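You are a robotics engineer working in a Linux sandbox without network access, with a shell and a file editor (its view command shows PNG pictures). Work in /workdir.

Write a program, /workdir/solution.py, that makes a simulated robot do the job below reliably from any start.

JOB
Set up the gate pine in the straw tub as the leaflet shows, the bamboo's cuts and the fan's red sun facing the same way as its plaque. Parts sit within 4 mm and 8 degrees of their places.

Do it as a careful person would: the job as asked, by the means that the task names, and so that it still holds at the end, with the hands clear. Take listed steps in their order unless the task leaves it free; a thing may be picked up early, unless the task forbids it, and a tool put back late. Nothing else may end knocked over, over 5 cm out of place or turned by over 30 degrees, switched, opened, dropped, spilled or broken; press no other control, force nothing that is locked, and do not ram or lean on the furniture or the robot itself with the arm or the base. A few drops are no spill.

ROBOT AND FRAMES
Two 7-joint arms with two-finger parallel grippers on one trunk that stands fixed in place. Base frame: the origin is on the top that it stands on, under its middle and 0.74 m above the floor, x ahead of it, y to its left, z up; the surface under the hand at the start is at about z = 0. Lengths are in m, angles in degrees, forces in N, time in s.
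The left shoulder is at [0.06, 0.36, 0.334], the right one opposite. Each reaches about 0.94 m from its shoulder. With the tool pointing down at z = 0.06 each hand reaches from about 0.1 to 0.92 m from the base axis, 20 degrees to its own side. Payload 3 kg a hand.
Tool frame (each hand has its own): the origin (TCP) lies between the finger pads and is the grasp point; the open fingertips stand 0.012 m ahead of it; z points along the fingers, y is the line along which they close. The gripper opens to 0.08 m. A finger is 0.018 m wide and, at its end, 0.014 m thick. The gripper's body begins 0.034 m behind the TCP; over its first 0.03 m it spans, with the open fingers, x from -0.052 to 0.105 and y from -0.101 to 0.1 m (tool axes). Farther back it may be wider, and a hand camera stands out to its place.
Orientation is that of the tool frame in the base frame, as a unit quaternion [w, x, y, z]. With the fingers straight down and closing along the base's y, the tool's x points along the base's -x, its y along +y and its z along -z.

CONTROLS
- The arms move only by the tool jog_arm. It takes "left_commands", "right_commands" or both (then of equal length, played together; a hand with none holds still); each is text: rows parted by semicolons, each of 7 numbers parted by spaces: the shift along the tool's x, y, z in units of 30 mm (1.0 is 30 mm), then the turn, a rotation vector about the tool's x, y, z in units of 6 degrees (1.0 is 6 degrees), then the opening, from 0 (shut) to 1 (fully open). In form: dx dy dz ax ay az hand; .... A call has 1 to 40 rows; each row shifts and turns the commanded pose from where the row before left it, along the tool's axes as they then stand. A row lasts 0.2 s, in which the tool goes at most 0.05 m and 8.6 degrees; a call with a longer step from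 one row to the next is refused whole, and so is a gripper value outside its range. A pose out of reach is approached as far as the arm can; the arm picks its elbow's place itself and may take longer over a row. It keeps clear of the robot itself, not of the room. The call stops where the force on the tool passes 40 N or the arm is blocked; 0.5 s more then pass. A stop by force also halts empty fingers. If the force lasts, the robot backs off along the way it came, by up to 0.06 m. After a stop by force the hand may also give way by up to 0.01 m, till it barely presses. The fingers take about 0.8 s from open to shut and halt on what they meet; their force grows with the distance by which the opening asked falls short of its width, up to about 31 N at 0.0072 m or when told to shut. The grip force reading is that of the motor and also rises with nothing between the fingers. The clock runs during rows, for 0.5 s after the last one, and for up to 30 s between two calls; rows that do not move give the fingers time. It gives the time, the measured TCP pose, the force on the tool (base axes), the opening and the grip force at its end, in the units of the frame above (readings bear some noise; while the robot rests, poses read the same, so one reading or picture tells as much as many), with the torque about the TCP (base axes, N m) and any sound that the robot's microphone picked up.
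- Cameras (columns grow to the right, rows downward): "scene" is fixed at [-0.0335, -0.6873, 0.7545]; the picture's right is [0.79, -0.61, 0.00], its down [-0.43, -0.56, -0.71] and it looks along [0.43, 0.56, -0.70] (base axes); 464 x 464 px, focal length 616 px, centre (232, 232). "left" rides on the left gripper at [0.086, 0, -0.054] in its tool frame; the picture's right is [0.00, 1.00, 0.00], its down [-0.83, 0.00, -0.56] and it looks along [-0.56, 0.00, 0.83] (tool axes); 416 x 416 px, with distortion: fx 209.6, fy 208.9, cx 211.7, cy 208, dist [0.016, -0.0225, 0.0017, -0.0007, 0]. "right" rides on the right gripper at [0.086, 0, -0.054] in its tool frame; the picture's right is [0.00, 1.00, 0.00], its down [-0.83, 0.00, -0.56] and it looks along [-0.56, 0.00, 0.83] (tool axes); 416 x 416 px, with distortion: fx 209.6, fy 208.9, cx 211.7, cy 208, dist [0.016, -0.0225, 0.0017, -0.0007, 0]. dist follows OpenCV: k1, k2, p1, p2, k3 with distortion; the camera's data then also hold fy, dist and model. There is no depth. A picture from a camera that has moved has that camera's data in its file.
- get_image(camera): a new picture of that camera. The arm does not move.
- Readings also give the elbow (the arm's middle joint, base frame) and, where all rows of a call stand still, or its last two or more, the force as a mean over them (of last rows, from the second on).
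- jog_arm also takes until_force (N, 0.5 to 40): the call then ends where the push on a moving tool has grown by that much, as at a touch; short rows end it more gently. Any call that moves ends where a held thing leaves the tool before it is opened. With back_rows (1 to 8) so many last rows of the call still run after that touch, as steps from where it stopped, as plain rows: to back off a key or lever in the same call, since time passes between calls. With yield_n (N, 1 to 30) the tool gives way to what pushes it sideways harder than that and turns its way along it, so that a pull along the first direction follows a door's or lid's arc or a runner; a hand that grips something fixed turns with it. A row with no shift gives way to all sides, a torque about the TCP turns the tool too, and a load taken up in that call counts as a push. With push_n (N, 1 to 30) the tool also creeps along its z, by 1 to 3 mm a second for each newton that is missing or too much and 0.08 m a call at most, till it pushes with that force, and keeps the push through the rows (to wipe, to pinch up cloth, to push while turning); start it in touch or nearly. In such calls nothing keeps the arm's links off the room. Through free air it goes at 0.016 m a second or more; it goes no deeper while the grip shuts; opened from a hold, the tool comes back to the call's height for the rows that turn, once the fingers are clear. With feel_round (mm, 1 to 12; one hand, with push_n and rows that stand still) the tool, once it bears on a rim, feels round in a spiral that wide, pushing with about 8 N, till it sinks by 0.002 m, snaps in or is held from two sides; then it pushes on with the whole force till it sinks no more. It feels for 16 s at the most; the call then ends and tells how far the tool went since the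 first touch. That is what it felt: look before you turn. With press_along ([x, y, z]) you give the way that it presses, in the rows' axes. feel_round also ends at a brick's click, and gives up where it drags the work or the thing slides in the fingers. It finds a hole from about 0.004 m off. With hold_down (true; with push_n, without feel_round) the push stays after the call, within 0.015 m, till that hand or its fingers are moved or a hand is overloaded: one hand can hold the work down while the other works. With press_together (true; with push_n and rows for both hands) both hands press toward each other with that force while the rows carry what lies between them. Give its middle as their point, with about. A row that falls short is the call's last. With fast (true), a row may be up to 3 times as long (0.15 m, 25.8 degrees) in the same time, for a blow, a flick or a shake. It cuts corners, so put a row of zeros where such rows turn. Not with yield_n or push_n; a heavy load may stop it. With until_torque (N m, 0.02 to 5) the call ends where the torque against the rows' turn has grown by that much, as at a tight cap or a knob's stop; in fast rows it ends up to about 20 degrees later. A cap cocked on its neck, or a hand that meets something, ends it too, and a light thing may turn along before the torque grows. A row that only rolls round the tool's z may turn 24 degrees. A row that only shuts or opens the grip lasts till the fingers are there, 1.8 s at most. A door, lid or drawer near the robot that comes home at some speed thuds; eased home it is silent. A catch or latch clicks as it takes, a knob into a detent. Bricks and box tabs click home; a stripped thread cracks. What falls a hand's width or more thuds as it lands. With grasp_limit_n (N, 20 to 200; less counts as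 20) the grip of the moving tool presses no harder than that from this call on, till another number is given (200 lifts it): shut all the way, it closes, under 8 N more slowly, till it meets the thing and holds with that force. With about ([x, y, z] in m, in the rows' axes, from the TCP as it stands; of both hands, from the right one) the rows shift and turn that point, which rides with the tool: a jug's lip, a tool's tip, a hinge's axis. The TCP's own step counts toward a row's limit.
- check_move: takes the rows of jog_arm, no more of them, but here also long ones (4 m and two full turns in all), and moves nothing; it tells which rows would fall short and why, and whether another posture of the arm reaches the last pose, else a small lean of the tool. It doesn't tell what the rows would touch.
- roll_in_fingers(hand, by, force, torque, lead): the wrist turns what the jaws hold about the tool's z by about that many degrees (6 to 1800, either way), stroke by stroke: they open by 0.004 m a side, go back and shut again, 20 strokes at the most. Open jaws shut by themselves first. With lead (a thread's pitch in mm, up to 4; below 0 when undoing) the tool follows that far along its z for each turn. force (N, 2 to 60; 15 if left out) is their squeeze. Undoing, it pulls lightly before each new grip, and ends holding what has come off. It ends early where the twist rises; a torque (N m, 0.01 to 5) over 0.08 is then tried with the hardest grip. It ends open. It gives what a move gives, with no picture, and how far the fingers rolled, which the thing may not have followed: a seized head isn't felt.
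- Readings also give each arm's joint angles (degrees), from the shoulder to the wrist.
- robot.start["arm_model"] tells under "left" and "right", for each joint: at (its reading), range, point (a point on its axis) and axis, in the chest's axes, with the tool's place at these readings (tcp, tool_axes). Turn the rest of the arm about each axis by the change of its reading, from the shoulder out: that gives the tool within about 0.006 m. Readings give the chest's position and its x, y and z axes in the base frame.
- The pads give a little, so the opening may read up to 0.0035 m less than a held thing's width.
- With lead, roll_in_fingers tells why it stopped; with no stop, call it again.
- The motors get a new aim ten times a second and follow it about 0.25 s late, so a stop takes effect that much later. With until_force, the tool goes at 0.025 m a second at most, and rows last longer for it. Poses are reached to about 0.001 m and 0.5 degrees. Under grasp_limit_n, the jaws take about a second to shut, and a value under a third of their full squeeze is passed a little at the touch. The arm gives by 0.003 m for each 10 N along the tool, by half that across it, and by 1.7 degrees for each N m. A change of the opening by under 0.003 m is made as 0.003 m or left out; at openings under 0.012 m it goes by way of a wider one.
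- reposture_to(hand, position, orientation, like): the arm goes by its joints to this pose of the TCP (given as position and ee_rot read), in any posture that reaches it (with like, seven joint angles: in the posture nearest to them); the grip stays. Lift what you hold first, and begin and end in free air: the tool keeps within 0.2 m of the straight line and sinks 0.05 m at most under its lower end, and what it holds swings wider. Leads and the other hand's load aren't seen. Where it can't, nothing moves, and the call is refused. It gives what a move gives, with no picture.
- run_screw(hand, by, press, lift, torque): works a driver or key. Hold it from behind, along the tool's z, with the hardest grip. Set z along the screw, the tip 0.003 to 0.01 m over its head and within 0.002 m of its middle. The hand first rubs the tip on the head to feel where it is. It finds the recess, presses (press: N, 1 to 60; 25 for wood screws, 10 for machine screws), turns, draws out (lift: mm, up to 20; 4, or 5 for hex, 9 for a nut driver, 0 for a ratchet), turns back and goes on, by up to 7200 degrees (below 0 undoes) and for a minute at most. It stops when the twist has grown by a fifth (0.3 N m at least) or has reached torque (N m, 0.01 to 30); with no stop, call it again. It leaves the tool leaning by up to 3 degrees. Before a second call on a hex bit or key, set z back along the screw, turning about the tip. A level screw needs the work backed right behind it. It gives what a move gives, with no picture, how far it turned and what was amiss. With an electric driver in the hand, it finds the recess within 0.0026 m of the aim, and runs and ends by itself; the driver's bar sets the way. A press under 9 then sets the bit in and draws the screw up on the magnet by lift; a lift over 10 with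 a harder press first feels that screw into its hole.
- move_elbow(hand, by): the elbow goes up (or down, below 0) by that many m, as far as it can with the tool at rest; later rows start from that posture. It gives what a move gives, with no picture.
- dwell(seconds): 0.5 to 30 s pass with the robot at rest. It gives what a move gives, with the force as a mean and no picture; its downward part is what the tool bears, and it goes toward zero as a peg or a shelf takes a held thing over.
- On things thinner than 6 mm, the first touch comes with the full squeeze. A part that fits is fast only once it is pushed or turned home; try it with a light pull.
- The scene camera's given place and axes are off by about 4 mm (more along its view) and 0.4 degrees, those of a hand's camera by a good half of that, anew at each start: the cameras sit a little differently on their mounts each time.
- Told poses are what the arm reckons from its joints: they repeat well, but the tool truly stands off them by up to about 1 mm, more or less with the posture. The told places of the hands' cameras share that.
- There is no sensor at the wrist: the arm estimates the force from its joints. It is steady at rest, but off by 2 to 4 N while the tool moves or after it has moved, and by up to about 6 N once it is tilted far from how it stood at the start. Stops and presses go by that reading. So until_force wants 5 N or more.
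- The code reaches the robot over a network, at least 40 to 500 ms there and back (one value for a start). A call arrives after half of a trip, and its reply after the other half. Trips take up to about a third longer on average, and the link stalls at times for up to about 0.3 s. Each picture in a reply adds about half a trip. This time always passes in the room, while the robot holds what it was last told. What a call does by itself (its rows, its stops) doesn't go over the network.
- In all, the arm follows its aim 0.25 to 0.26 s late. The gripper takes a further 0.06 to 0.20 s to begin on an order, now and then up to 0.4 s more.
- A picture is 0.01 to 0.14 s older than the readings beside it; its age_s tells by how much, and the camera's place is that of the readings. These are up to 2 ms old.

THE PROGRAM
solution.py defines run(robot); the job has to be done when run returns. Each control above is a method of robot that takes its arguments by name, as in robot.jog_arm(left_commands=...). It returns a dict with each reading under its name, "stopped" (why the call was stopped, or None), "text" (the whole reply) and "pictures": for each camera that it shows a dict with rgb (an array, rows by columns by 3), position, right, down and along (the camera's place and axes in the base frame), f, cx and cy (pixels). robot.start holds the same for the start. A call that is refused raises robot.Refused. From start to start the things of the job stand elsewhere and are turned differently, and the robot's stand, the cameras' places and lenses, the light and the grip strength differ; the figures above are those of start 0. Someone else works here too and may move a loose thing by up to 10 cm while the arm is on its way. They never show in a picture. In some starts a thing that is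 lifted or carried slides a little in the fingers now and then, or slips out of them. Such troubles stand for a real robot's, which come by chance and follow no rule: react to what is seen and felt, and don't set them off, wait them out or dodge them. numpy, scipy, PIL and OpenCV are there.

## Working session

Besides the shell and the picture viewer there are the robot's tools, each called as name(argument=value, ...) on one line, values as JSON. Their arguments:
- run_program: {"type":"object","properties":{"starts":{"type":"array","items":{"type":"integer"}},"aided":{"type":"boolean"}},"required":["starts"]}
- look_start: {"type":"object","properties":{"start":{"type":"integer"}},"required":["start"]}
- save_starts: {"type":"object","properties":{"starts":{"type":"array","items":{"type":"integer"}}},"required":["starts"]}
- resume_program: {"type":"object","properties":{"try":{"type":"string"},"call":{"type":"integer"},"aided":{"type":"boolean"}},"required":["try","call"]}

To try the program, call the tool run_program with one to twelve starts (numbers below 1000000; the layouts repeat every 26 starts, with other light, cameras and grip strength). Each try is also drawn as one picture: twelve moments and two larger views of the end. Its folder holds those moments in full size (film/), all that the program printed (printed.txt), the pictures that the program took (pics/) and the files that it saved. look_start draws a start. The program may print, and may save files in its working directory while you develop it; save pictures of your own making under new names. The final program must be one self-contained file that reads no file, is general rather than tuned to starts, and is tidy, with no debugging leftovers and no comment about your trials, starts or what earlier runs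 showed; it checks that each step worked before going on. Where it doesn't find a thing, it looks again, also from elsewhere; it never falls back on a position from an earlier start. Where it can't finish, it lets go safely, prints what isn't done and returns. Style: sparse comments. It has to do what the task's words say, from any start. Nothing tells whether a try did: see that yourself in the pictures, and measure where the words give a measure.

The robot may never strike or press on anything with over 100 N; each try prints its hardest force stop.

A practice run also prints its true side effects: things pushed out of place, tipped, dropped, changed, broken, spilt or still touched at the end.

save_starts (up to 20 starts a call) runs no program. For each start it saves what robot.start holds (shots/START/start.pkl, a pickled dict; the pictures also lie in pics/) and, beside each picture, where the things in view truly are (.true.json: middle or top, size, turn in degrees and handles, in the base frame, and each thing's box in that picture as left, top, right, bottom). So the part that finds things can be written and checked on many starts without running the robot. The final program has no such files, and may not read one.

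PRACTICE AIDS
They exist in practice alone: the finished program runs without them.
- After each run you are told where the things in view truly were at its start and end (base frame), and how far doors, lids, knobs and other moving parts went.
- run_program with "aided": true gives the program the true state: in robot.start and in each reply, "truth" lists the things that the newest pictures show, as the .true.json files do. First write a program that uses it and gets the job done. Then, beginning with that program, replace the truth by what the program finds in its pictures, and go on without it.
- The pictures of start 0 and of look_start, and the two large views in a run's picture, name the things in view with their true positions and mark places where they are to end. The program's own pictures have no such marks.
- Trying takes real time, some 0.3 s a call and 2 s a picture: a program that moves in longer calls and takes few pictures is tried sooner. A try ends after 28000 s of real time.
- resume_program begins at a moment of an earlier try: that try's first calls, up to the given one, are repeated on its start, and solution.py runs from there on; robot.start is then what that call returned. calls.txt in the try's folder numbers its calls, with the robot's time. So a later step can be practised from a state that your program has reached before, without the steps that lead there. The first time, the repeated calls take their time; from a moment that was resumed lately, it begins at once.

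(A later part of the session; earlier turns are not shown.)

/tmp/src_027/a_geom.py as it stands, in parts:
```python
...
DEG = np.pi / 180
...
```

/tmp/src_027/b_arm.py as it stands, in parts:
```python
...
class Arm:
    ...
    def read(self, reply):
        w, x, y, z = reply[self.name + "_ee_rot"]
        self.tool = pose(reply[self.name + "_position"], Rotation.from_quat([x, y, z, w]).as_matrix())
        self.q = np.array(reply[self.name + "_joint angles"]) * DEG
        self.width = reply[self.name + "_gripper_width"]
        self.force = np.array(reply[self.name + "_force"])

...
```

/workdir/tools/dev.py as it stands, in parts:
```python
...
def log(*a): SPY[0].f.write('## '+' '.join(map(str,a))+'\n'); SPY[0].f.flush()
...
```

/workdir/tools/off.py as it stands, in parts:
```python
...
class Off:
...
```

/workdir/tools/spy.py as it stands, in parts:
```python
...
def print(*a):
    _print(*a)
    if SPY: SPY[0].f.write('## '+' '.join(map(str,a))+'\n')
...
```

```bash
cd /workdir && grep -n "" runs/027_start158/spy.txt | sed -n '/===== short pole short pole t=281/,/===== ring/p' | grep "##" | cut -c1-170; echo; grep -n "" runs/027_start156/spy.txt | sed -n '/===== pine left pine t=872/,/===== fan/p' | grep "##\|until_force': 8\|feel" | cut -c1-220
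```

```text
147:## ===== short pole short pole t=281
159:## fit short pole [28, 29] ok q [0.72, 0.76] sd [0.64, 0.77, 0.44] 0.7 e[1.1, -1.4, -0.1] t1.3 y-1.5 tub 
160:## plan_pick short pole short pole left price 5.3 at [-2.0, 3.0, 72.0] lean 64 w28 cpu 3
172:## plan_place None 
173:## plan_handover ('right price 0.0 at [0.0, 0.0, 114.0] lean 50 w28', np.float64(5.1)) cpu 1
174:## hand_over
179:## NEWS pine e[-8.0, -4.0, -0.5] t-1.1 y0.0 !!!
184:## fit short pole [33, 34, 32] ok q [0.56, 0.73, 0.65] sd [0.38, 0.39, 0.32] 0.5 e[0.9, -0.7, -0.0] t0.0 y0.7 tub e[1.0, -2.0, -0.5] t0.0 y-0.2
185:## gauge 3.9
192:## slippage 0.0 e[0.9, -0.7, -0.0] t0.0 y0.7
201:## plan_place right price 1.8 at [-0.0, -0.0, 115.0] lean 50 w28 
202:## insert
212:## PRINT no view of the short pole
214:## plan_place right price 6.6 at [-0.0, -0.0, 115.0] lean 50 w28 
215:## plan_handover ('left price 0.0 at [-2.0, 3.0, 71.0] lean 77 w28', np.float64(9.7)) cpu 3
216:## insert
221:## PRINT no view of the short pole
223:## plan_place right price 11.2 at [-0.0, -0.0, 115.0] lean 50 w28 
224:## plan_handover ('left price 0.0 at [-2.0, 3.0, 71.0] lean 77 w28', np.float64(9.7)) cpu 3
225:## plan_place right price 8.7 at [-0.0, -0.0, 115.0] lean 50 w28 
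226:## plan_handover ('left price 0.0 at [-2.0, 3.0, 71.0] lean 77 w28', np.float64(9.5)) cpu 3
227:## hand_over
245:## fit short pole [43, 44, 42] ok q [0.57, 0.77, 0.76] sd [0.39, 0.37, 0.35] 0.5 e[0.6, -0.9, 1.0] t-0.2 y-0.4 tub e[1.6, -1.8, -0.5] t0.0 y-0.0
246:## gauge 1.8
251:## slippage 0.0 e[0.7, -1.0, 1.0] t-0.2 y-0.4
260:## plan_place None 
261:## plan_handover ('right price 0.0 at [0.0, 0.0, 114.0] lean 50 w28', np.float64(8.4)) cpu 2
262:## hand_over
271:## fit short pole [49, 50, 48] ok q [0.64, 0.87, 0.51] sd [0.43, 0.41, 0.32] 0.5 e[0.3, -1.1, -0.7] t-0.0 y0.4 tub 
272:## gauge 1.9
279:## slippage 0.0 e[0.2, -1.4, -0.7] t-0.0 y0.4
287:## plan_place right price 2.6 at [-1.0, 0.0, 114.0] lean 50 w28 
288:## insert
300:## fit short pole [55, 56, 54] ok q [0.63, 0.78, 0.42] sd [0.48, 0.42, 0.28] 1.2 e[-0.6, 0.5, 1.4] t0.7 y-1.3 tub e[0.7, -0.5, -0.5] t0.0 y-0.2
301:## gauge 2.0
302:## plan_place right price 1.9 at [0.0, -0.0, 113.0] lean 50 w28 again
308:## slippage 0.0 e[-0.8, -0.0, 1.2] t0.2 y-1.4
326:## fit short pole [60, 61] ok q [0.74, 0.54] sd [0.7, 0.64, 0.23] 0.7 e[-0.0, -1.6, 1.5] t1.3 y0.2 tub e[0.7, -1.5, -0.5] t0.0 y-0.1
327:## misfit short pole 0.30 [1.  1.8 1. ] 2.4
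328:## ===== medium pole medium pole t=673
341:## fit medium pole [62, 63] ok q [0.71, 0.8] sd [0.64, 0.68, 0.42] 0.7 e[-0.1, -0.4, 1.0] t0.6 y-0.8 tub 
342:## plan_pick medium pole medium pole left price 2.5 at [-3.0, -2.0, 128.0] lean 90 w28 cpu 2
353:## plan_place left price 2.0 at [-3.0, -3.0, 127.0] lean 90 w28 
354:## insert
366:## fit medium pole [67, 68, 66] ok q [0.57, 0.85, 0.66] sd [0.47, 0.45, 0.28] 0.4 e[0.5, -1.5, 1.3] t0.0 y0.0 tub e[0.9, -1.7, -0.5] t0.0 y-0.1
367:## gauge 2.0
368:## plan_place left price 2.0 at [-2.0, -3.0, 127.0] lean 91 w28 again
374:## slippage 0.0 e[0.7, -1.7, 1.0] t-0.9 y-1.1
386:## fit medium pole [72, 73] ok q [0.71, 0.6] sd [0.55, 0.68, 0.23] 0.5 e[0.3, -0.7, 0.5] t0.2 y-0.3 tub e[0.8, -1.1, -0.5] t0.0 y-0.1
387:## misfit medium pole 0.17 [ 1.1 -1.4  0.5] -0.2
388:## ===== ring ring t=778

504:## ===== pine left pine t=872
510:## fit pine [98, 99] ok q [0.78, 0.57] sd [0.61, 0.57, 0.48] 0.0 e[-0.1, -0.8, 1.9] t-0.6 y0.0 tub 
511:## plan_pick pine left pine right price 4.9 at [-3.0, -0.0, 36.0] lean 120 w10 cpu 11
519:## plan_place None 
520:## plan_handover ('left price 0.0 at [2.0, 0.0, 120.0] lean 54 w38', np.float64(4.0)) cpu 6
521:## hand_over
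532:## fit pine [103, 104, 102] ok q [0.52, 0.58, 0.74] sd [0.76, 0.4, 0.5] 0.0 e[-0.8, -2.4, 0.2] t0.3 y0.0 tub 
533:## gauge 2.9
539:## slippage 0.0 e[-0.8, -2.4, 0.2] t0.3 y0.0
548:## plan_place left price 0.4 at [-1.0, 1.0, 120.0] lean 54 w38 
549:## insert
566:## NEWS cabbage e[-8.0, -0.6, 3.5] t-3.5 y0.0 !!!
567:## fit pine [109, 110, 108] ok q [0.47, 0.77, 0.47] sd [0.6, 0.51, 0.54] 0.0 e[2.5, -2.6, -2.6] t-0.4 y0.0 tub e[-1.5, -2.9, -0.5] t0.0 y0.0
568:## gauge 5.1
569:## plan_place left price 0.5 at [-3.0, -2.0, 122.0] lean 54 w38 again
572:444 jog_arm {'left_commands': '14 rows', 'until_force': 8} t=1000.5 p=[0.269, 0.0424, 0.1936] q=[-9, -4, 45, 151, 60, 70, 33] w=0.0368 F=[-1.7, -2.5, -1.5]  stopped in row 7 (left hand): the force on the tool changed
573:445 jog_arm {'left_commands': '2 rows', 'push_n': 6, 'feel_round': 4, 'press_along': [-0.8122918586144148, -0.0056261323041432165, 0.5832240419118846]} t=1017.7 p=[0.2685, 0.0434, 0.1931] q=[-8, -5, 44, 151, 61, 70, 
574:## FEEL 
575:446 jog_arm {'left_commands': '9 rows', 'until_force': 8} t=1018.7 p=[0.2687, 0.0436, 0.193] q=[-8, -4, 44, 151, 61, 70, 33] w=0.0368 F=[-3.9, -2.7, -0.9]  stopped in row 2 (left hand): the force on the tool changed 
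577:## PRINT the pine did not go in
582:## NEWS cabbage e[-0.1, -5.3, 3.5] t-3.5 y0.0 !!!
583:## plan_place left price 1.2 at [-1.0, -4.0, 122.0] lean 54 w38 
584:## insert
600:## fit pine [114, 115, 113] ok q [0.66, 0.65, 0.49] sd [0.51, 0.49, 0.51] 0.0 e[0.0, -2.0, 1.6] t0.1 y0.0 tub e[0.2, -2.4, -0.5] t0.0 y0.1
601:## gauge 8.0
602:## plan_place left price 1.2 at [-3.0, 0.0, 117.0] lean 53 w38 again
605:469 jog_arm {'left_commands': '14 rows', 'until_force': 8} t=1065.6 p=[0.2732, 0.0435, 0.1481] q=[129, -42, -90, 155, 139, 5, -23] w=0.0366 F=[-0.9, -5.1, 2.3]  stopped in row 14 (left hand): the force on the tool ch
608:## slippage 0.0 e[0.5, -1.9, 0.7] t0.3 y0.0
624:## fit pine [119, 120] NO q [0.47, 0.31] sd [0.66, 1.02, 0.65] 0.0 e[-0.2, -1.8, 3.4] t0.3 y0.0 tub e[-0.8, -1.5, -0.5] t0.0 y-0.3
629:## fit pine [119, 120, 121] NO q [0.36, 0.29, 0.48] sd [0.59, 0.64, 0.91] 0.0 e[0.0, -2.0, 10.3] t-0.2 y0.0 !!! tub e[-0.5, -1.6, -0.5] t0.0 y-0.3
633:## fit pine [119, 120, 121, 122] ok q [0.35, 0.29, 0.49, 0.37] sd [0.49, 0.63, 0.72] 0.0 e[-0.1, -2.3, 9.5] t0.2 y0.0 !!! tub e[-0.7, -1.8, -0.5] t0.0 y-0.3
634:## misfit pine 0.46 [-0.6  0.9 10.1] 0.3
635:## ===== fan fan t=1112
```

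```bash
cd /workdir && sed -n 200,222p runs/027_start158/spy.txt | cut -c1-230; cat > /tmp/a.py <<'E'
exec(open('/workdir/tools/off.py').read())
o=Off('027_start158')
for k in range(36,43): print(k,o.log[k]['tag'],o.log[k]['arm'],{n:np.round(q/DEG).astype(int).tolist() for n,q in o.log[k]['q'].items()})
E
python3 /tmp/a.py
```

```text
156 get_image {'camera': 'left'} shot 37
## plan_place right price 1.8 at [-0.0, -0.0, 115.0] lean 50 w28 
## insert
- reposture_to {'hand': 'right', 'like': [0, -60, 4, 118, -2, 106, -11]} REFUSED it found no way there; nothing moved
157 reposture_to {'hand': 'right', 'like': [-7, -42, 18, 124, 38, 101, -35]} t=399.5 p=[0.3325, -0.1414, 0.5539] q=[-7, -42, 18, 124, 38, 101, -35] w=0.0269 F=[0.3, 2.7, -0.3]  
158 reposture_to {'hand': 'right', 'like': [0, -60, 4, 118, -2, 106, -11]} t=401.7 p=[0.248, -0.3448, 0.6645] q=[27, -60, -3, 117, -14, 109, 7] w=0.0269 F=[-1.3, 0.9, 0.4]  
159 reposture_to {'hand': 'right', 'like': [12, -25, 34, 110, -43, 118, -90]} t=406.0 p=[0.3567, -0.1973, 0.6113] q=[12, -25, 34, 110, -43, 118, -90] w=0.0269 F=[-0.6, 0.1, -1.0]  
160 reposture_to {'hand': 'right', 'like': [-3, 9, 71, 104, -71, 127, -187]} t=409.3 p=[0.438, -0.0626, 0.5274] q=[-1, 8, 68, 104, -70, 126, -188] w=0.0269 F=[-0.9, -0.8, -1.1]  
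161 reposture_to {'hand': 'right', 'like': [-4, 45, 103, 129, -79, 105, -196]} t=411.6 p=[0.227, 0.0971, 0.3113] q=[-5, 43, 104, 130, -77, 103, -196] w=0.0269 F=[0.8, -0.2, -0.4]  
162 reposture_to {'hand': 'right', 'like': [7, 56, 93, 128, -68, 122, -189]} t=413.0 p=[0.2038, 0.0274, 0.2351] q=[7, 54, 92, 128, -67, 120, -190] w=0.0269 F=[-0.6, 0.3, 0.1]  
163 jog_arm {'right_commands': '-0.0239 0.2112 0.2709 -0.0024 0.0116 -0.0083 0.0000'} t=414.1 p=[0.2127, 0.0275, 0.2304] q=[6, 54, 92, 128, -68, 119, -191] w=0.0269 F=[1.4, 1.3, -0.5]  
164 get_image {'camera': 'right'} shot 38
## PRINT no view of the short pole
165 get_image {'camera': 'left'} shot 39
## plan_place right price 6.6 at [-0.0, -0.0, 115.0] lean 50 w28 
## plan_handover ('left price 0.0 at [-2.0, 3.0, 71.0] lean 77 w28', np.float64(9.7)) cpu 3
## insert
166 jog_arm {'right_commands': '0.0195 -0.2105 -0.2765 -0.0078 -0.0101 -0.0010 0.0000'} t=448.7 p=[0.2043, 0.0275, 0.2349] q=[7, 53, 92, 128, -67, 120, -190] w=0.0269 F=[-0.7, 0.5, -2.2]  
167 reposture_to {'hand': 'right', 'like': [6, 32, 86, 129, -58, 102, -194]} t=450.6 p=[0.2173, 0.0369, 0.238] q=[6, 31, 85, 129, -58, 101, -195] w=0.0269 F=[-1.0, 0.3, -1.3]  
168 reposture_to {'hand': 'right', 'like': [7, 31, 84, 130, -57, 101, -199]} t=451.7 p=[0.213, 0.0272, 0.2307] q=[6, 31, 85, 130, -57, 102, -199] w=0.0269 F=[0.3, 0.5, -2.1]  
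169 get_image {'camera': 'right'} shot 40
## PRINT no view of the short pole
170 get_image {'camera': 'left'} shot 41
36 install/carry_on/hand_over/slippage right {'left': [12, -24, 13, 138, 76, 86, -59], 'right': [-18, -21, 28, 126, 74, 104, -59]}
37 install/carry_on left {'left': [0, -55, 0, 125, 0, 100, 0], 'right': [-14, -23, 33, 130, 79, 97, -59]}
38 install/carry_on/insert/gauge right {'left': [0, -55, 0, 125, 0, 100, 0], 'right': [6, 54, 92, 128, -68, 119, -191]}
39 install/carry_on left {'left': [0, -55, 0, 125, 0, 100, 0], 'right': [6, 54, 92, 128, -68, 119, -191]}
40 install/carry_on/insert/gauge right {'left': [0, -55, 0, 125, 0, 100, 0], 'right': [6, 31, 85, 130, -57, 102, -199]}
41 install/carry_on left {'left': [0, -55, 0, 125, 0, 100, 0], 'right': [6, 31, 85, 130, -57, 102, -199]}
42 install/carry_on/hand_over/gauge right {'left': [0, -55, 0, 125, 0, 100, 0], 'right': [49, -29, -13, 148, 73, 51, -99]}
```

run_program(starts=[164,169,170,171,172,173,174,175,176,177,178,179], aided=true)

```text
start 164: the program ran to its end; ended at 1592 s after 732 calls; force stops 0; side effects: none; picture: runs/028_start164/film.png
truly, at the start (base frame, m): straw tub middle [0.38, 0.006, 0.038], turned 108.0 degrees; tall bamboo pole middle [0.387, 0.262, 0.125], turned -54.0 degrees; medium bamboo pole middle [0.388, 0.207, 0.108], turned -129.0 degrees; short bamboo pole middle [0.386, 0.317, 0.09], turned -69.0 degrees; straw rope ring middle [0.19, 0.27, 0.007], turned 26.0 degrees; pine sprig middle [0.403, -0.141, 0.019], turned -134.0 degrees; pine sprig middle [0.47, -0.398, 0.019], turned 60.0 degrees; berry sprig middle [0.472, -0.283, 0.018], turned -103.0 degrees; ornamental cabbage middle [0.146, -0.068, 0.014], turned -164.0 degrees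; gold fan middle [0.36, -0.32, 0.069], turned -115.0 degrees; leaflet middle [0.663, 0.009, 0.133], turned -93.0 degrees; twine ball middle [0.66, -0.51, 0.035], turned -90.0 degrees; pole stand middle [0.387, 0.262, 0.02], turned -89.0 degrees; sprig stand middle [0.32, -0.25, 0.021], turned -90.0 degrees; clay flower pot middle [0.66, 0.53, 0.07], turned -90.0 degrees
truly, at the end (base frame, m): straw tub middle [0.38, 0.006, 0.038], turned 108.0 degrees; tall bamboo pole middle [0.357, -0.001, 0.147], turned 109.0 degrees; medium bamboo pole middle [0.393, -0.007, 0.13], turned 108.0 degrees; short bamboo pole middle [0.382, 0.025, 0.112], turned 108.0 degrees; straw rope ring middle [0.377, 0.006, 0.082], turned -147.0 degrees; pine sprig middle [0.334, 0.061, 0.108], turned -45.0 degrees; pine sprig middle [0.375, -0.065, 0.108], turned -135.0 degrees; berry sprig middle [0.433, -0.037, 0.091], turned 117.0 degrees; ornamental cabbage middle [0.443, 0.027, 0.078], turned 72.0 degrees; gold fan middle [0.399, 0.073, 0.093], turned 107.0 degrees
no view of the short pole
no view of the medium pole
The gate pine is set up.

start 169: the program ran to its end; ended at 1546 s after 731 calls; force stops 0; side effects: none; picture: runs/028_start169/film.png
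truly, at the start (base frame, m): straw tub middle [0.38, 0.01, 0.038], turned -95.0 degrees; tall bamboo pole middle [0.411, 0.25, 0.125], turned -30.0 degrees; medium bamboo pole middle [0.435, 0.2, 0.108], turned -105.0 degrees; short bamboo pole middle [0.388, 0.299, 0.09], turned -45.0 degrees; straw rope ring middle [0.132, 0.154, 0.007], turned -30.0 degrees; pine sprig middle [0.142, -0.185, 0.019], turned -162.0 degrees; pine sprig middle [0.502, -0.295, 0.019], turned 4.0 degrees; berry sprig middle [0.154, 0.061, 0.018], turned -93.0 degrees; ornamental cabbage middle [0.401, -0.181, 0.037], turned 124.0 degrees; gold fan middle [0.36, -0.32, 0.069], turned -115.0 degrees; leaflet middle [0.65, 0.06, 0.133], turned -86.0 degrees; pole stand middle [0.411, 0.25, 0.02], turned -65.0 degrees; twine ball middle [0.66, -0.51, 0.035], turned -90.0 degrees; sprig stand middle [0.32, -0.25, 0.021], turned -90.0 degrees
truly, at the end (base frame, m): straw tub middle [0.38, 0.01, 0.038], turned -95.0 degrees; tall bamboo pole middle [0.405, 0.008, 0.147], turned -95.0 degrees; medium bamboo pole middle [0.373, 0.028, 0.13], turned -94.0 degrees; short bamboo pole middle [0.37, -0.005, 0.112], turned -95.0 degrees; straw rope ring middle [0.383, 0.009, 0.082], turned 159.0 degrees; pine sprig middle [0.413, 0.074, 0.108], turned -106.0 degrees; pine sprig middle [0.401, -0.058, 0.108], turned -136.0 degrees; berry sprig middle [0.349, 0.07, 0.091], turned -156.0 degrees; ornamental cabbage middle [0.314, 0.016, 0.078], turned -80.0 degrees; gold fan middle [0.339, -0.045, 0.093], turned -95.0 degrees
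The gate pine is set up.

start 170: the program ran to its end; ended at 1764 s after 814 calls; force stops 0; side effects: none; picture: runs/028_start170/film.png
truly, at the start (base frame, m): straw tub middle [0.38, 0.099, 0.038], turned 95.0 degrees; tall bamboo pole middle [0.369, 0.332, 0.125], turned -71.0 degrees; medium bamboo pole middle [0.353, 0.28, 0.108], turned -146.0 degrees; short bamboo pole middle [0.384, 0.385, 0.09], turned -86.0 degrees; straw rope ring middle [0.187, 0.252, 0.007], turned -35.0 degrees; pine sprig middle [0.153, 0.036, 0.019], turned 74.0 degrees; pine sprig middle [0.432, -0.333, 0.019], turned -91.0 degrees; ornamental cabbage middle [0.403, -0.086, 0.014], turned 174.0 degrees; gold fan middle [0.36, -0.22, 0.069], turned -115.0 degrees; twine ball middle [0.66, -0.41, 0.035], turned -90.0 degrees; pole stand middle [0.369, 0.332, 0.02], turned -106.0 degrees; leaflet middle [0.648, 0.079, 0.133], turned -94.0 degrees; clay flower pot middle [0.66, 0.63, 0.07], turned -90.0 degrees; sprig stand middle [0.32, -0.15, 0.021], turned -90.0 degrees
truly, at the end (base frame, m): straw tub middle [0.38, 0.099, 0.038], turned 95.0 degrees; tall bamboo pole middle [0.355, 0.097, 0.147], turned 95.0 degrees; medium bamboo pole middle [0.389, 0.083, 0.13], turned 94.0 degrees; short bamboo pole middle [0.387, 0.116, 0.112], turned 95.0 degrees; straw rope ring middle [0.377, 0.098, 0.082], turned 122.0 degrees; pine sprig middle [0.348, 0.163, 0.108], turned -33.0 degrees; pine sprig middle [0.358, 0.033, 0.108], turned -136.0 degrees; berry sprig middle [0.422, 0.045, 0.091], turned 79.0 degrees; ornamental cabbage middle [0.447, 0.104, 0.078], turned 144.0 degrees; gold fan middle [0.412, 0.159, 0.093], turned 94.0 degrees
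The gate pine is set up.

start 171: the program ran to its end; ended at 1587 s after 704 calls; force stops 0; side effects: none; picture: runs/028_start171/film.png
truly, at the start (base frame, m): straw tub middle [0.386, 0.111, 0.038], turned 6.0 degrees; tall bamboo pole middle [0.403, 0.354, 0.125], turned -65.0 degrees; medium bamboo pole middle [0.394, 0.3, 0.108], turned -140.0 degrees; short bamboo pole middle [0.412, 0.408, 0.09], turned -80.0 degrees; straw rope ring middle [0.132, 0.2, 0.007], turned -95.0 degrees; pine sprig middle [0.153, 0.063, 0.019], turned 66.0 degrees; pine sprig middle [0.143, -0.169, 0.018], turned -157.0 degrees; berry sprig middle [0.143, -0.082, 0.017], turned 96.0 degrees; ornamental cabbage middle [0.515, -0.059, 0.014], turned -38.0 degrees; gold fan middle [0.36, -0.22, 0.069], turned -115.0 degrees; leaflet middle [0.621, 0.232, 0.133], turned -86.0 degrees; pole stand middle [0.403, 0.354, 0.02], turned -100.0 degrees; clay flower pot middle [0.66, 0.63, 0.07], turned -90.0 degrees; sprig stand middle [0.32, -0.15, 0.021], turned -90.0 degrees; twine ball middle [0.66, -0.41, 0.035], turned -90.0 degrees
truly, at the end (base frame, m): straw tub middle [0.386, 0.111, 0.038], turned 6.0 degrees; tall bamboo pole middle [0.384, 0.136, 0.147], turned 8.0 degrees; medium bamboo pole middle [0.371, 0.101, 0.13], turned 6.0 degrees; short bamboo pole middle [0.403, 0.105, 0.112], turned 6.0 degrees; straw rope ring middle [0.387, 0.113, 0.082], turned -159.0 degrees; pine sprig middle [0.447, 0.142, 0.108], turned -41.0 degrees; pine sprig middle [0.319, 0.133, 0.108], turned 158.0 degrees; berry sprig middle [0.333, 0.068, 0.091], turned 105.0 degrees; ornamental cabbage middle [0.392, 0.044, 0.078], turned 139.0 degrees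; gold fan middle [0.446, 0.08, 0.093], turned 5.0 degrees
The gate pine is set up.

start 172: the program ran to its end; ended at 2335 s after 1036 calls; force stops 0; side effects: none; picture: runs/028_start172/film.png
truly, at the start (base frame, m): straw tub middle [0.347, -0.11, 0.038], turned -90.0 degrees; tall bamboo pole middle [0.433, 0.12, 0.125], turned -33.0 degrees; medium bamboo pole middle [0.454, 0.069, 0.108], turned -108.0 degrees; short bamboo pole middle [0.412, 0.171, 0.09], turned -48.0 degrees; straw rope ring middle [0.168, 0.153, 0.007], turned -102.0 degrees; pine sprig middle [0.176, -0.015, 0.019], turned 111.0 degrees; pine sprig middle [0.476, -0.087, 0.019], turned 1.0 degrees; berry sprig middle [0.208, -0.406, 0.018], turned -29.0 degrees; ornamental cabbage middle [0.196, -0.261, 0.014], turned -119.0 degrees; gold fan middle [0.463, -0.38, 0.069], turned -90.0 degrees; leaflet middle [0.662, -0.021, 0.133], turned -84.0 degrees; sprig stand middle [0.397, -0.333, 0.021], turned -65.0 degrees; pole stand middle [0.433, 0.12, 0.02], turned -68.0 degrees; twine ball middle [0.66, -0.61, 0.035], turned -90.0 degrees; clay flower pot middle [0.66, 0.43, 0.07], turned -90.0 degrees
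truly, at the end (base frame, m): straw tub middle [0.347, -0.11, 0.038], turned -90.0 degrees; tall bamboo pole middle [0.371, -0.11, 0.147], turned -90.0 degrees; medium bamboo pole middle [0.339, -0.094, 0.13], turned -90.0 degrees; short bamboo pole middle [0.339, -0.126, 0.112], turned -91.0 degrees; straw rope ring middle [0.35, -0.11, 0.082], turned -132.0 degrees; pine sprig middle [0.374, -0.045, 0.108], turned 1.0 degrees; pine sprig middle [0.372, -0.175, 0.108], turned 134.0 degrees; berry sprig middle [0.31, -0.053, 0.091], turned -134.0 degrees; ornamental cabbage middle [0.281, -0.11, 0.078], turned 75.0 degrees; gold fan middle [0.31, -0.168, 0.093], turned -91.0 degrees
the right arm did not get through: out of reach
the right arm did not get through: out of reach
the right arm did not get through: out of reach
the right arm did not get through: out of reach
The gate pine is set up.

start 173: the program ran to its end; ended at 1841 s after 796 calls; force stops 0; side effects: none; picture: runs/028_start173/film.png
truly, at the start (base frame, m): straw tub middle [0.381, -0.023, 0.038], turned 5.0 degrees; tall bamboo pole middle [0.316, 0.198, 0.125], turned -44.0 degrees; medium bamboo pole middle [0.327, 0.144, 0.108], turned -119.0 degrees; short bamboo pole middle [0.305, 0.252, 0.09], turned -59.0 degrees; straw rope ring middle [0.163, 0.162, 0.007], turned 116.0 degrees; pine sprig middle [0.147, -0.018, 0.019], turned 114.0 degrees; pine sprig middle [0.15, -0.098, 0.019], turned -30.0 degrees; berry sprig middle [0.246, -0.114, 0.018], turned -61.0 degrees; ornamental cabbage middle [0.421, -0.261, 0.015], turned 72.0 degrees; gold fan middle [0.321, -0.325, 0.069], turned -113.0 degrees; leaflet middle [0.604, -0.011, 0.133], turned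 -91.0 degrees; sprig stand middle [0.279, -0.256, 0.021], turned -88.0 degrees; twine ball middle [0.61, -0.51, 0.035], turned -90.0 degrees; clay flower pot middle [0.61, 0.53, 0.07], turned -90.0 degrees
truly, at the end (base frame, m): straw tub middle [0.381, -0.023, 0.038], turned 5.0 degrees; tall bamboo pole middle [0.379, 0.002, 0.147], turned 6.0 degrees; medium bamboo pole middle [0.364, -0.032, 0.13], turned 7.0 degrees; short bamboo pole middle [0.398, -0.03, 0.112], turned 3.0 degrees; straw rope ring middle [0.38, -0.019, 0.082], turned 112.0 degrees; pine sprig middle [0.312, -0.003, 0.108], turned 77.0 degrees; pine sprig middle [0.444, 0.011, 0.108], turned -1.0 degrees; berry sprig middle [0.328, -0.065, 0.091], turned -83.0 degrees; ornamental cabbage middle [0.388, -0.09, 0.078], turned 41.0 degrees; gold fan middle [0.441, -0.054, 0.093], turned 5.0 degrees
the right arm has no way down with the berry
The gate pine is set up.

start 174: the program ran to its end; ended at 1667 s after 726 calls; force stops 0; side effects: none; picture: runs/028_start174/film.png
truly, at the start (base frame, m): straw tub middle [0.181, -0.036, 0.038], turned 84.0 degrees; tall bamboo pole middle [0.371, 0.223, 0.125], turned -53.0 degrees; medium bamboo pole middle [0.372, 0.168, 0.108], turned -128.0 degrees; short bamboo pole middle [0.369, 0.278, 0.09], turned -68.0 degrees; straw rope ring middle [0.132, 0.162, 0.007], turned -94.0 degrees; pine sprig middle [0.537, -0.215, 0.019], turned 175.0 degrees; pine sprig middle [0.424, -0.452, 0.019], turned 85.0 degrees; berry sprig middle [0.386, -0.037, 0.018], turned 31.0 degrees; ornamental cabbage middle [0.461, -0.352, 0.014], turned -78.0 degrees; gold fan middle [0.347, -0.33, 0.069], turned -117.0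 degrees; leaflet middle [0.588, 0.113, 0.133], turned -88.0 degrees; sprig stand middle [0.309, -0.259, 0.021], turned -92.0 degrees; twine ball middle [0.66, -0.51, 0.035], turned -90.0 degrees; pole stand middle [0.371, 0.223, 0.02], turned -88.0 degrees
truly, at the end (base frame, m): straw tub middle [0.181, -0.036, 0.038], turned 84.0 degrees; tall bamboo pole middle [0.157, -0.034, 0.147], turned 86.0 degrees; medium bamboo pole middle [0.188, -0.054, 0.13], turned 86.0 degrees; short bamboo pole middle [0.191, -0.021, 0.112], turned 84.0 degrees; straw rope ring middle [0.177, -0.036, 0.082], turned 125.0 degrees; pine sprig middle [0.146, -0.097, 0.108], turned -131.0 degrees; pine sprig middle [0.161, 0.032, 0.108], turned -26.0 degrees; berry sprig middle [0.213, -0.097, 0.091], turned 167.0 degrees; ornamental cabbage middle [0.248, -0.043, 0.078], turned -121.0 degrees; gold fan middle [0.224, 0.016, 0.093], turned 88.0 degrees
The gate pine is set up.

start 175: the program ran to its end; ended at 1792 s after 743 calls; force stops 0; side effects: none; picture: runs/028_start175/film.png
truly, at the start (base frame, m): straw tub middle [0.384, 0.011, 0.038], turned 93.0 degrees; tall bamboo pole middle [0.322, 0.267, 0.125], turned -29.0 degrees; medium bamboo pole middle [0.346, 0.218, 0.108], turned -104.0 degrees; short bamboo pole middle [0.298, 0.317, 0.09], turned -44.0 degrees; straw rope ring middle [0.145, 0.206, 0.007], turned -127.0 degrees; pine sprig middle [0.458, -0.351, 0.019], turned -17.0 degrees; pine sprig middle [0.186, -0.216, 0.019], turned 179.0 degrees; berry sprig middle [0.16, -0.027, 0.018], turned 139.0 degrees; ornamental cabbage middle [0.438, -0.166, 0.014], turned 171.0 degrees; gold fan middle [0.355, -0.322, 0.069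], turned -112.0 degrees; leaflet middle [0.64, 0.011, 0.133], turned -94.0 degrees; sprig stand middle [0.311, -0.255, 0.021], turned -87.0 degrees; pole stand middle [0.322, 0.267, 0.02], turned -64.0 degrees; clay flower pot middle [0.66, 0.53, 0.07], turned -90.0 degrees; twine ball middle [0.66, -0.51, 0.035], turned -90.0 degrees
truly, at the end (base frame, m): straw tub middle [0.384, 0.011, 0.038], turned 93.0 degrees; tall bamboo pole middle [0.359, 0.01, 0.147], turned 93.0 degrees; medium bamboo pole middle [0.394, -0.006, 0.13], turned 93.0 degrees; short bamboo pole middle [0.391, 0.029, 0.112], turned 91.0 degrees; straw rope ring middle [0.381, 0.01, 0.082], turned 145.0 degrees; pine sprig middle [0.359, -0.055, 0.108], turned -140.0 degrees; pine sprig middle [0.352, 0.073, 0.108], turned 1.0 degrees; berry sprig middle [0.425, -0.044, 0.091], turned -103.0 degrees; ornamental cabbage middle [0.45, 0.014, 0.078], turned 100.0 degrees; gold fan middle [0.418, 0.069, 0.093], turned 94.0 degrees
The gate pine is set up.

start 176: the program crashed; ended at 1564 s after 791 calls; force stops 0; side effects: none; picture: runs/028_start176/film.png
truly, at the start (base frame, m): straw tub middle [0.18, 0.037, 0.038], turned -116.0 degrees; tall bamboo pole middle [0.354, 0.316, 0.125], turned -25.0 degrees; medium bamboo pole middle [0.382, 0.268, 0.108], turned -100.0 degrees; short bamboo pole middle [0.327, 0.363, 0.09], turned -40.0 degrees; straw rope ring middle [0.194, 0.268, 0.007], turned 99.0 degrees; pine sprig middle [0.418, -0.064, 0.019], turned -117.0 degrees; pine sprig middle [0.383, 0.03, 0.019], turned -89.0 degrees; berry sprig middle [0.389, -0.173, 0.018], turned 97.0 degrees; ornamental cabbage middle [0.435, -0.261, 0.014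], turned -98.0 degrees; gold fan middle [0.259, -0.267, 0.069], turned -114.0 degrees; leaflet middle [0.578, 0.072, 0.133], turned -89.0 degrees; pole stand middle [0.354, 0.316, 0.02], turned -60.0 degrees; clay flower pot middle [0.61, 0.58, 0.07], turned -90.0 degrees
truly, at the end (base frame, m): straw tub middle [0.18, 0.037, 0.038], turned -116.0 degrees; tall bamboo pole middle [0.202, 0.027, 0.147], turned -117.0 degrees; medium bamboo pole middle [0.382, 0.268, 0.108], turned -100.0 degrees; short bamboo pole middle [0.165, 0.025, 0.112], turned -113.0 degrees; straw rope ring middle [0.194, 0.268, 0.007], turned 99.0 degrees; pine sprig middle [0.418, -0.064, 0.019], turned -117.0 degrees; pine sprig middle [0.383, 0.03, 0.019], turned -89.0 degrees; berry sprig middle [0.389, -0.173, 0.018], turned 97.0 degrees; ornamental cabbage middle [0.435, -0.261, 0.014], turned -98.0 degrees; gold fan middle [0.259, -0.267, 0.069], turned -114.0 degrees; pole stand middle [0.354, 0.316, 0.02], turned -60.0 degrees; sprig stand middle [0.217, -0.198, 0.021], turned -89.0 degrees; leaflet middle [0.578, 0.072, 0.133], turned -89.0 degrees
Traceback (most recent call last):
  File "solution.py", line 2313, in run
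    try: _run(SPY[0])
         ~~~~^^^^^^^^
  File "solution.py", line 2205, in run
    done = job.work()
  File "solution.py", line 2187, in work
    if not self.install(part, 0.42 if part.kind == "ring" else 0.55):
           ~~~~~~~~~~~~^^^^^^^^^^^^^^^^^^^^^^^^^^^^^^^^^^^^^^^^^^^^^
  File "solution.py", line 2274, in g
    try: r=f(self,*a,**k)
           ~^^^^^^^^^^^^^
  File "solution.py", line 2145, in install
    self.fetch(part)
    ~~~~~~~~~~^^^^^^
  File "solution.py", line 2274, in g
    try: r=f(self,*a,**k)
           ~^^^^^^^^^^^^^
  File "solution.py", line 1981, in fetch
    if price_of(way) + self.passes > DEAR and self.make_room(part, way is None):
                                              ~~~~~~~~~~~~~~^^^^^^^^^^^^^^^^^^^
  File "solution.py", line 1998, in make_room
    movable = [part] * (lying and self.shoved.count(part) < 4) + [t for t in near if t not in self.shoved]
              ~~~~~~~^~~~~~~~~~~~~~~~~~~~~~~~~~~~~~~~~~~~~~~~~
TypeError: can't multiply sequence by non-int of type 'numpy.bool'

start 177: the program ran to its end; ended at 2387 s after 986 calls; force stops 0; side effects: none; picture: runs/028_start177/film.png
truly, at the start (base frame, m): straw tub middle [0.347, -0.01, 0.038], turned -90.0 degrees; tall bamboo pole middle [0.335, 0.28, 0.125], turned -40.0 degrees; medium bamboo pole middle [0.349, 0.227, 0.108], turned -115.0 degrees; short bamboo pole middle [0.321, 0.333, 0.09], turned -55.0 degrees; straw rope ring middle [0.18, 0.207, 0.007], turned 13.0 degrees; pine sprig middle [0.448, 0.1, 0.019], turned 0.0 degrees; pine sprig middle [0.439, -0.201, 0.019], turned 173.0 degrees; berry sprig middle [0.158, -0.011, 0.018], turned -165.0 degrees; ornamental cabbage middle [0.489, -0.384, 0.015], turned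 126.0 degrees; gold fan middle [0.354, -0.346, 0.069], turned -111.0 degrees; leaflet middle [0.668, 0.086, 0.133], turned -88.0 degrees; twine ball middle [0.66, -0.51, 0.035], turned -90.0 degrees; pole stand middle [0.335, 0.28, 0.02], turned -75.0 degrees; sprig stand middle [0.31, -0.279, 0.021], turned -86.0 degrees; clay flower pot middle [0.66, 0.53, 0.07], turned -90.0 degrees
truly, at the end (base frame, m): straw tub middle [0.347, -0.01, 0.038], turned -90.0 degrees; tall bamboo pole middle [0.293, 0.46, 0.014], turned -73.0 degrees; medium bamboo pole middle [0.349, 0.227, 0.108], turned -115.0 degrees; short bamboo pole middle [0.321, 0.333, 0.09], turned -55.0 degrees; straw rope ring middle [0.18, 0.207, 0.007], turned 13.0 degrees; pine sprig middle [0.448, 0.1, 0.019], turned 0.0 degrees; pine sprig middle [0.439, -0.201, 0.019], turned 173.0 degrees; berry sprig middle [0.158, -0.011, 0.018], turned -165.0 degrees; ornamental cabbage middle [0.489, -0.384, 0.015], turned 126.0 degrees; gold fan middle [0.354, -0.346, 0.069], turned -111.0 degrees
the tall pole slipped out of the left hand
the tall pole has moved
the right arm has no way down with the tall pole
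the tall pole has moved
the tall pole has moved
the tall pole did not go in
the tall pole did not go in
Not done: tall pole, medium pole, short pole, left pine, right pine, fan, cabbage, berry, ring

start 178: the program ran to its end; ended at 1537 s after 653 calls; force stops 0; side effects: none; picture: runs/028_start178/film.png
truly, at the start (base frame, m): straw tub middle [0.416, 0.009, 0.038], turned 161.0 degrees; tall bamboo pole middle [0.366, 0.277, 0.125], turned -37.0 degrees; medium bamboo pole middle [0.384, 0.224, 0.108], turned -112.0 degrees; short bamboo pole middle [0.349, 0.329, 0.09], turned -52.0 degrees; straw rope ring middle [0.207, 0.123, 0.007], turned -89.0 degrees; pine sprig middle [0.476, -0.325, 0.019], turned 163.0 degrees; pine sprig middle [0.112, -0.129, 0.019], turned 155.0 degrees; berry sprig middle [0.245, -0.07, 0.018], turned -6.0 degrees; ornamental cabbage middle [0.166, -0.063, 0.014], turned 8.0 degrees; gold fan middle [0.368, -0.327, 0.069], turned -108.0 degrees; clay flower pot middle [0.66, 0.53, 0.07], turned -90.0 degrees; leaflet middle [0.653, 0.015, 0.133], turned -89.0 degrees; pole stand middle [0.366, 0.277, 0.02], turned -72.0 degrees; sprig stand middle [0.32, -0.262, 0.021], turned -83.0 degrees
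truly, at the end (base frame, m): straw tub middle [0.416, 0.009, 0.038], turned 161.0 degrees; tall bamboo pole middle [0.409, -0.015, 0.147], turned 161.0 degrees; medium bamboo pole middle [0.435, 0.011, 0.13], turned 161.0 degrees; short bamboo pole middle [0.403, 0.022, 0.112], turned 161.0 degrees; straw rope ring middle [0.415, 0.006, 0.082], turned 22.0 degrees; pine sprig middle [0.47, -0.038, 0.108], turned -146.0 degrees; pine sprig middle [0.345, 0.004, 0.108], turned 107.0 degrees; berry sprig middle [0.482, 0.026, 0.091], turned 56.0 degrees; ornamental cabbage middle [0.438, 0.072, 0.078], turned -72.0 degrees; gold fan middle [0.374, 0.062, 0.093], turned 160.0 degrees
no view of the tall pole
The gate pine is set up.

start 179: the program ran to its end; ended at 2805 s after 1344 calls; force stops 0; side effects: none; picture: runs/028_start179/film.png
truly, at the start (base frame, m): straw tub middle [0.391, 0.124, 0.038], turned 88.0 degrees; tall bamboo pole middle [0.339, 0.38, 0.125], turned -46.0 degrees; medium bamboo pole middle [0.347, 0.326, 0.108], turned -121.0 degrees; short bamboo pole middle [0.33, 0.435, 0.09], turned -61.0 degrees; straw rope ring middle [0.193, 0.137, 0.007], turned -131.0 degrees; pine sprig middle [0.398, -0.097, 0.061], turned 100.0 degrees; pine sprig middle [0.127, -0.116, 0.019], turned 170.0 degrees; berry sprig middle [0.476, -0.136, 0.018], turned -85.0 degrees; ornamental cabbage middle [0.492, -0.029, 0.014], turned 112.0 degrees; gold fan middle [0.36, -0.22, 0.069], turned -115.0 degrees; leaflet middle [0.677, 0.055, 0.133], turned -89.0 degrees; sprig stand middle [0.32, -0.15, 0.021], turned -90.0 degrees; pole stand middle [0.339, 0.38, 0.02], turned -81.0 degrees; clay flower pot middle [0.66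, 0.63, 0.07], turned -90.0 degrees
truly, at the end (base frame, m): straw tub middle [0.391, 0.124, 0.038], turned 88.0 degrees; tall bamboo pole middle [0.367, 0.125, 0.147], turned 88.0 degrees; medium bamboo pole middle [0.398, 0.107, 0.13], turned 88.0 degrees; short bamboo pole middle [0.4, 0.14, 0.112], turned 87.0 degrees; straw rope ring middle [0.387, 0.123, 0.082], turned -18.0 degrees; pine sprig middle [0.363, 0.058, 0.108], turned -78.0 degrees; pine sprig middle [0.365, 0.191, 0.108], turned -107.0 degrees; berry sprig middle [0.427, 0.065, 0.091], turned 120.0 degrees; ornamental cabbage middle [0.458, 0.122, 0.078], turned -111.0 degrees; gold fan middle [0.431, 0.181, 0.093], turned 89.0 degrees
the tall pole slipped out of the right hand
the right arm has no way down with the ring
the left arm has no way down with the ring
the pine has moved
the pine was not between the fingers
the pine has moved
the pine was not between the fingers
the pine was not between the fingers
the pine has moved
the pine has moved
the pine slipped out of the right hand
The gate pine is set up.
```

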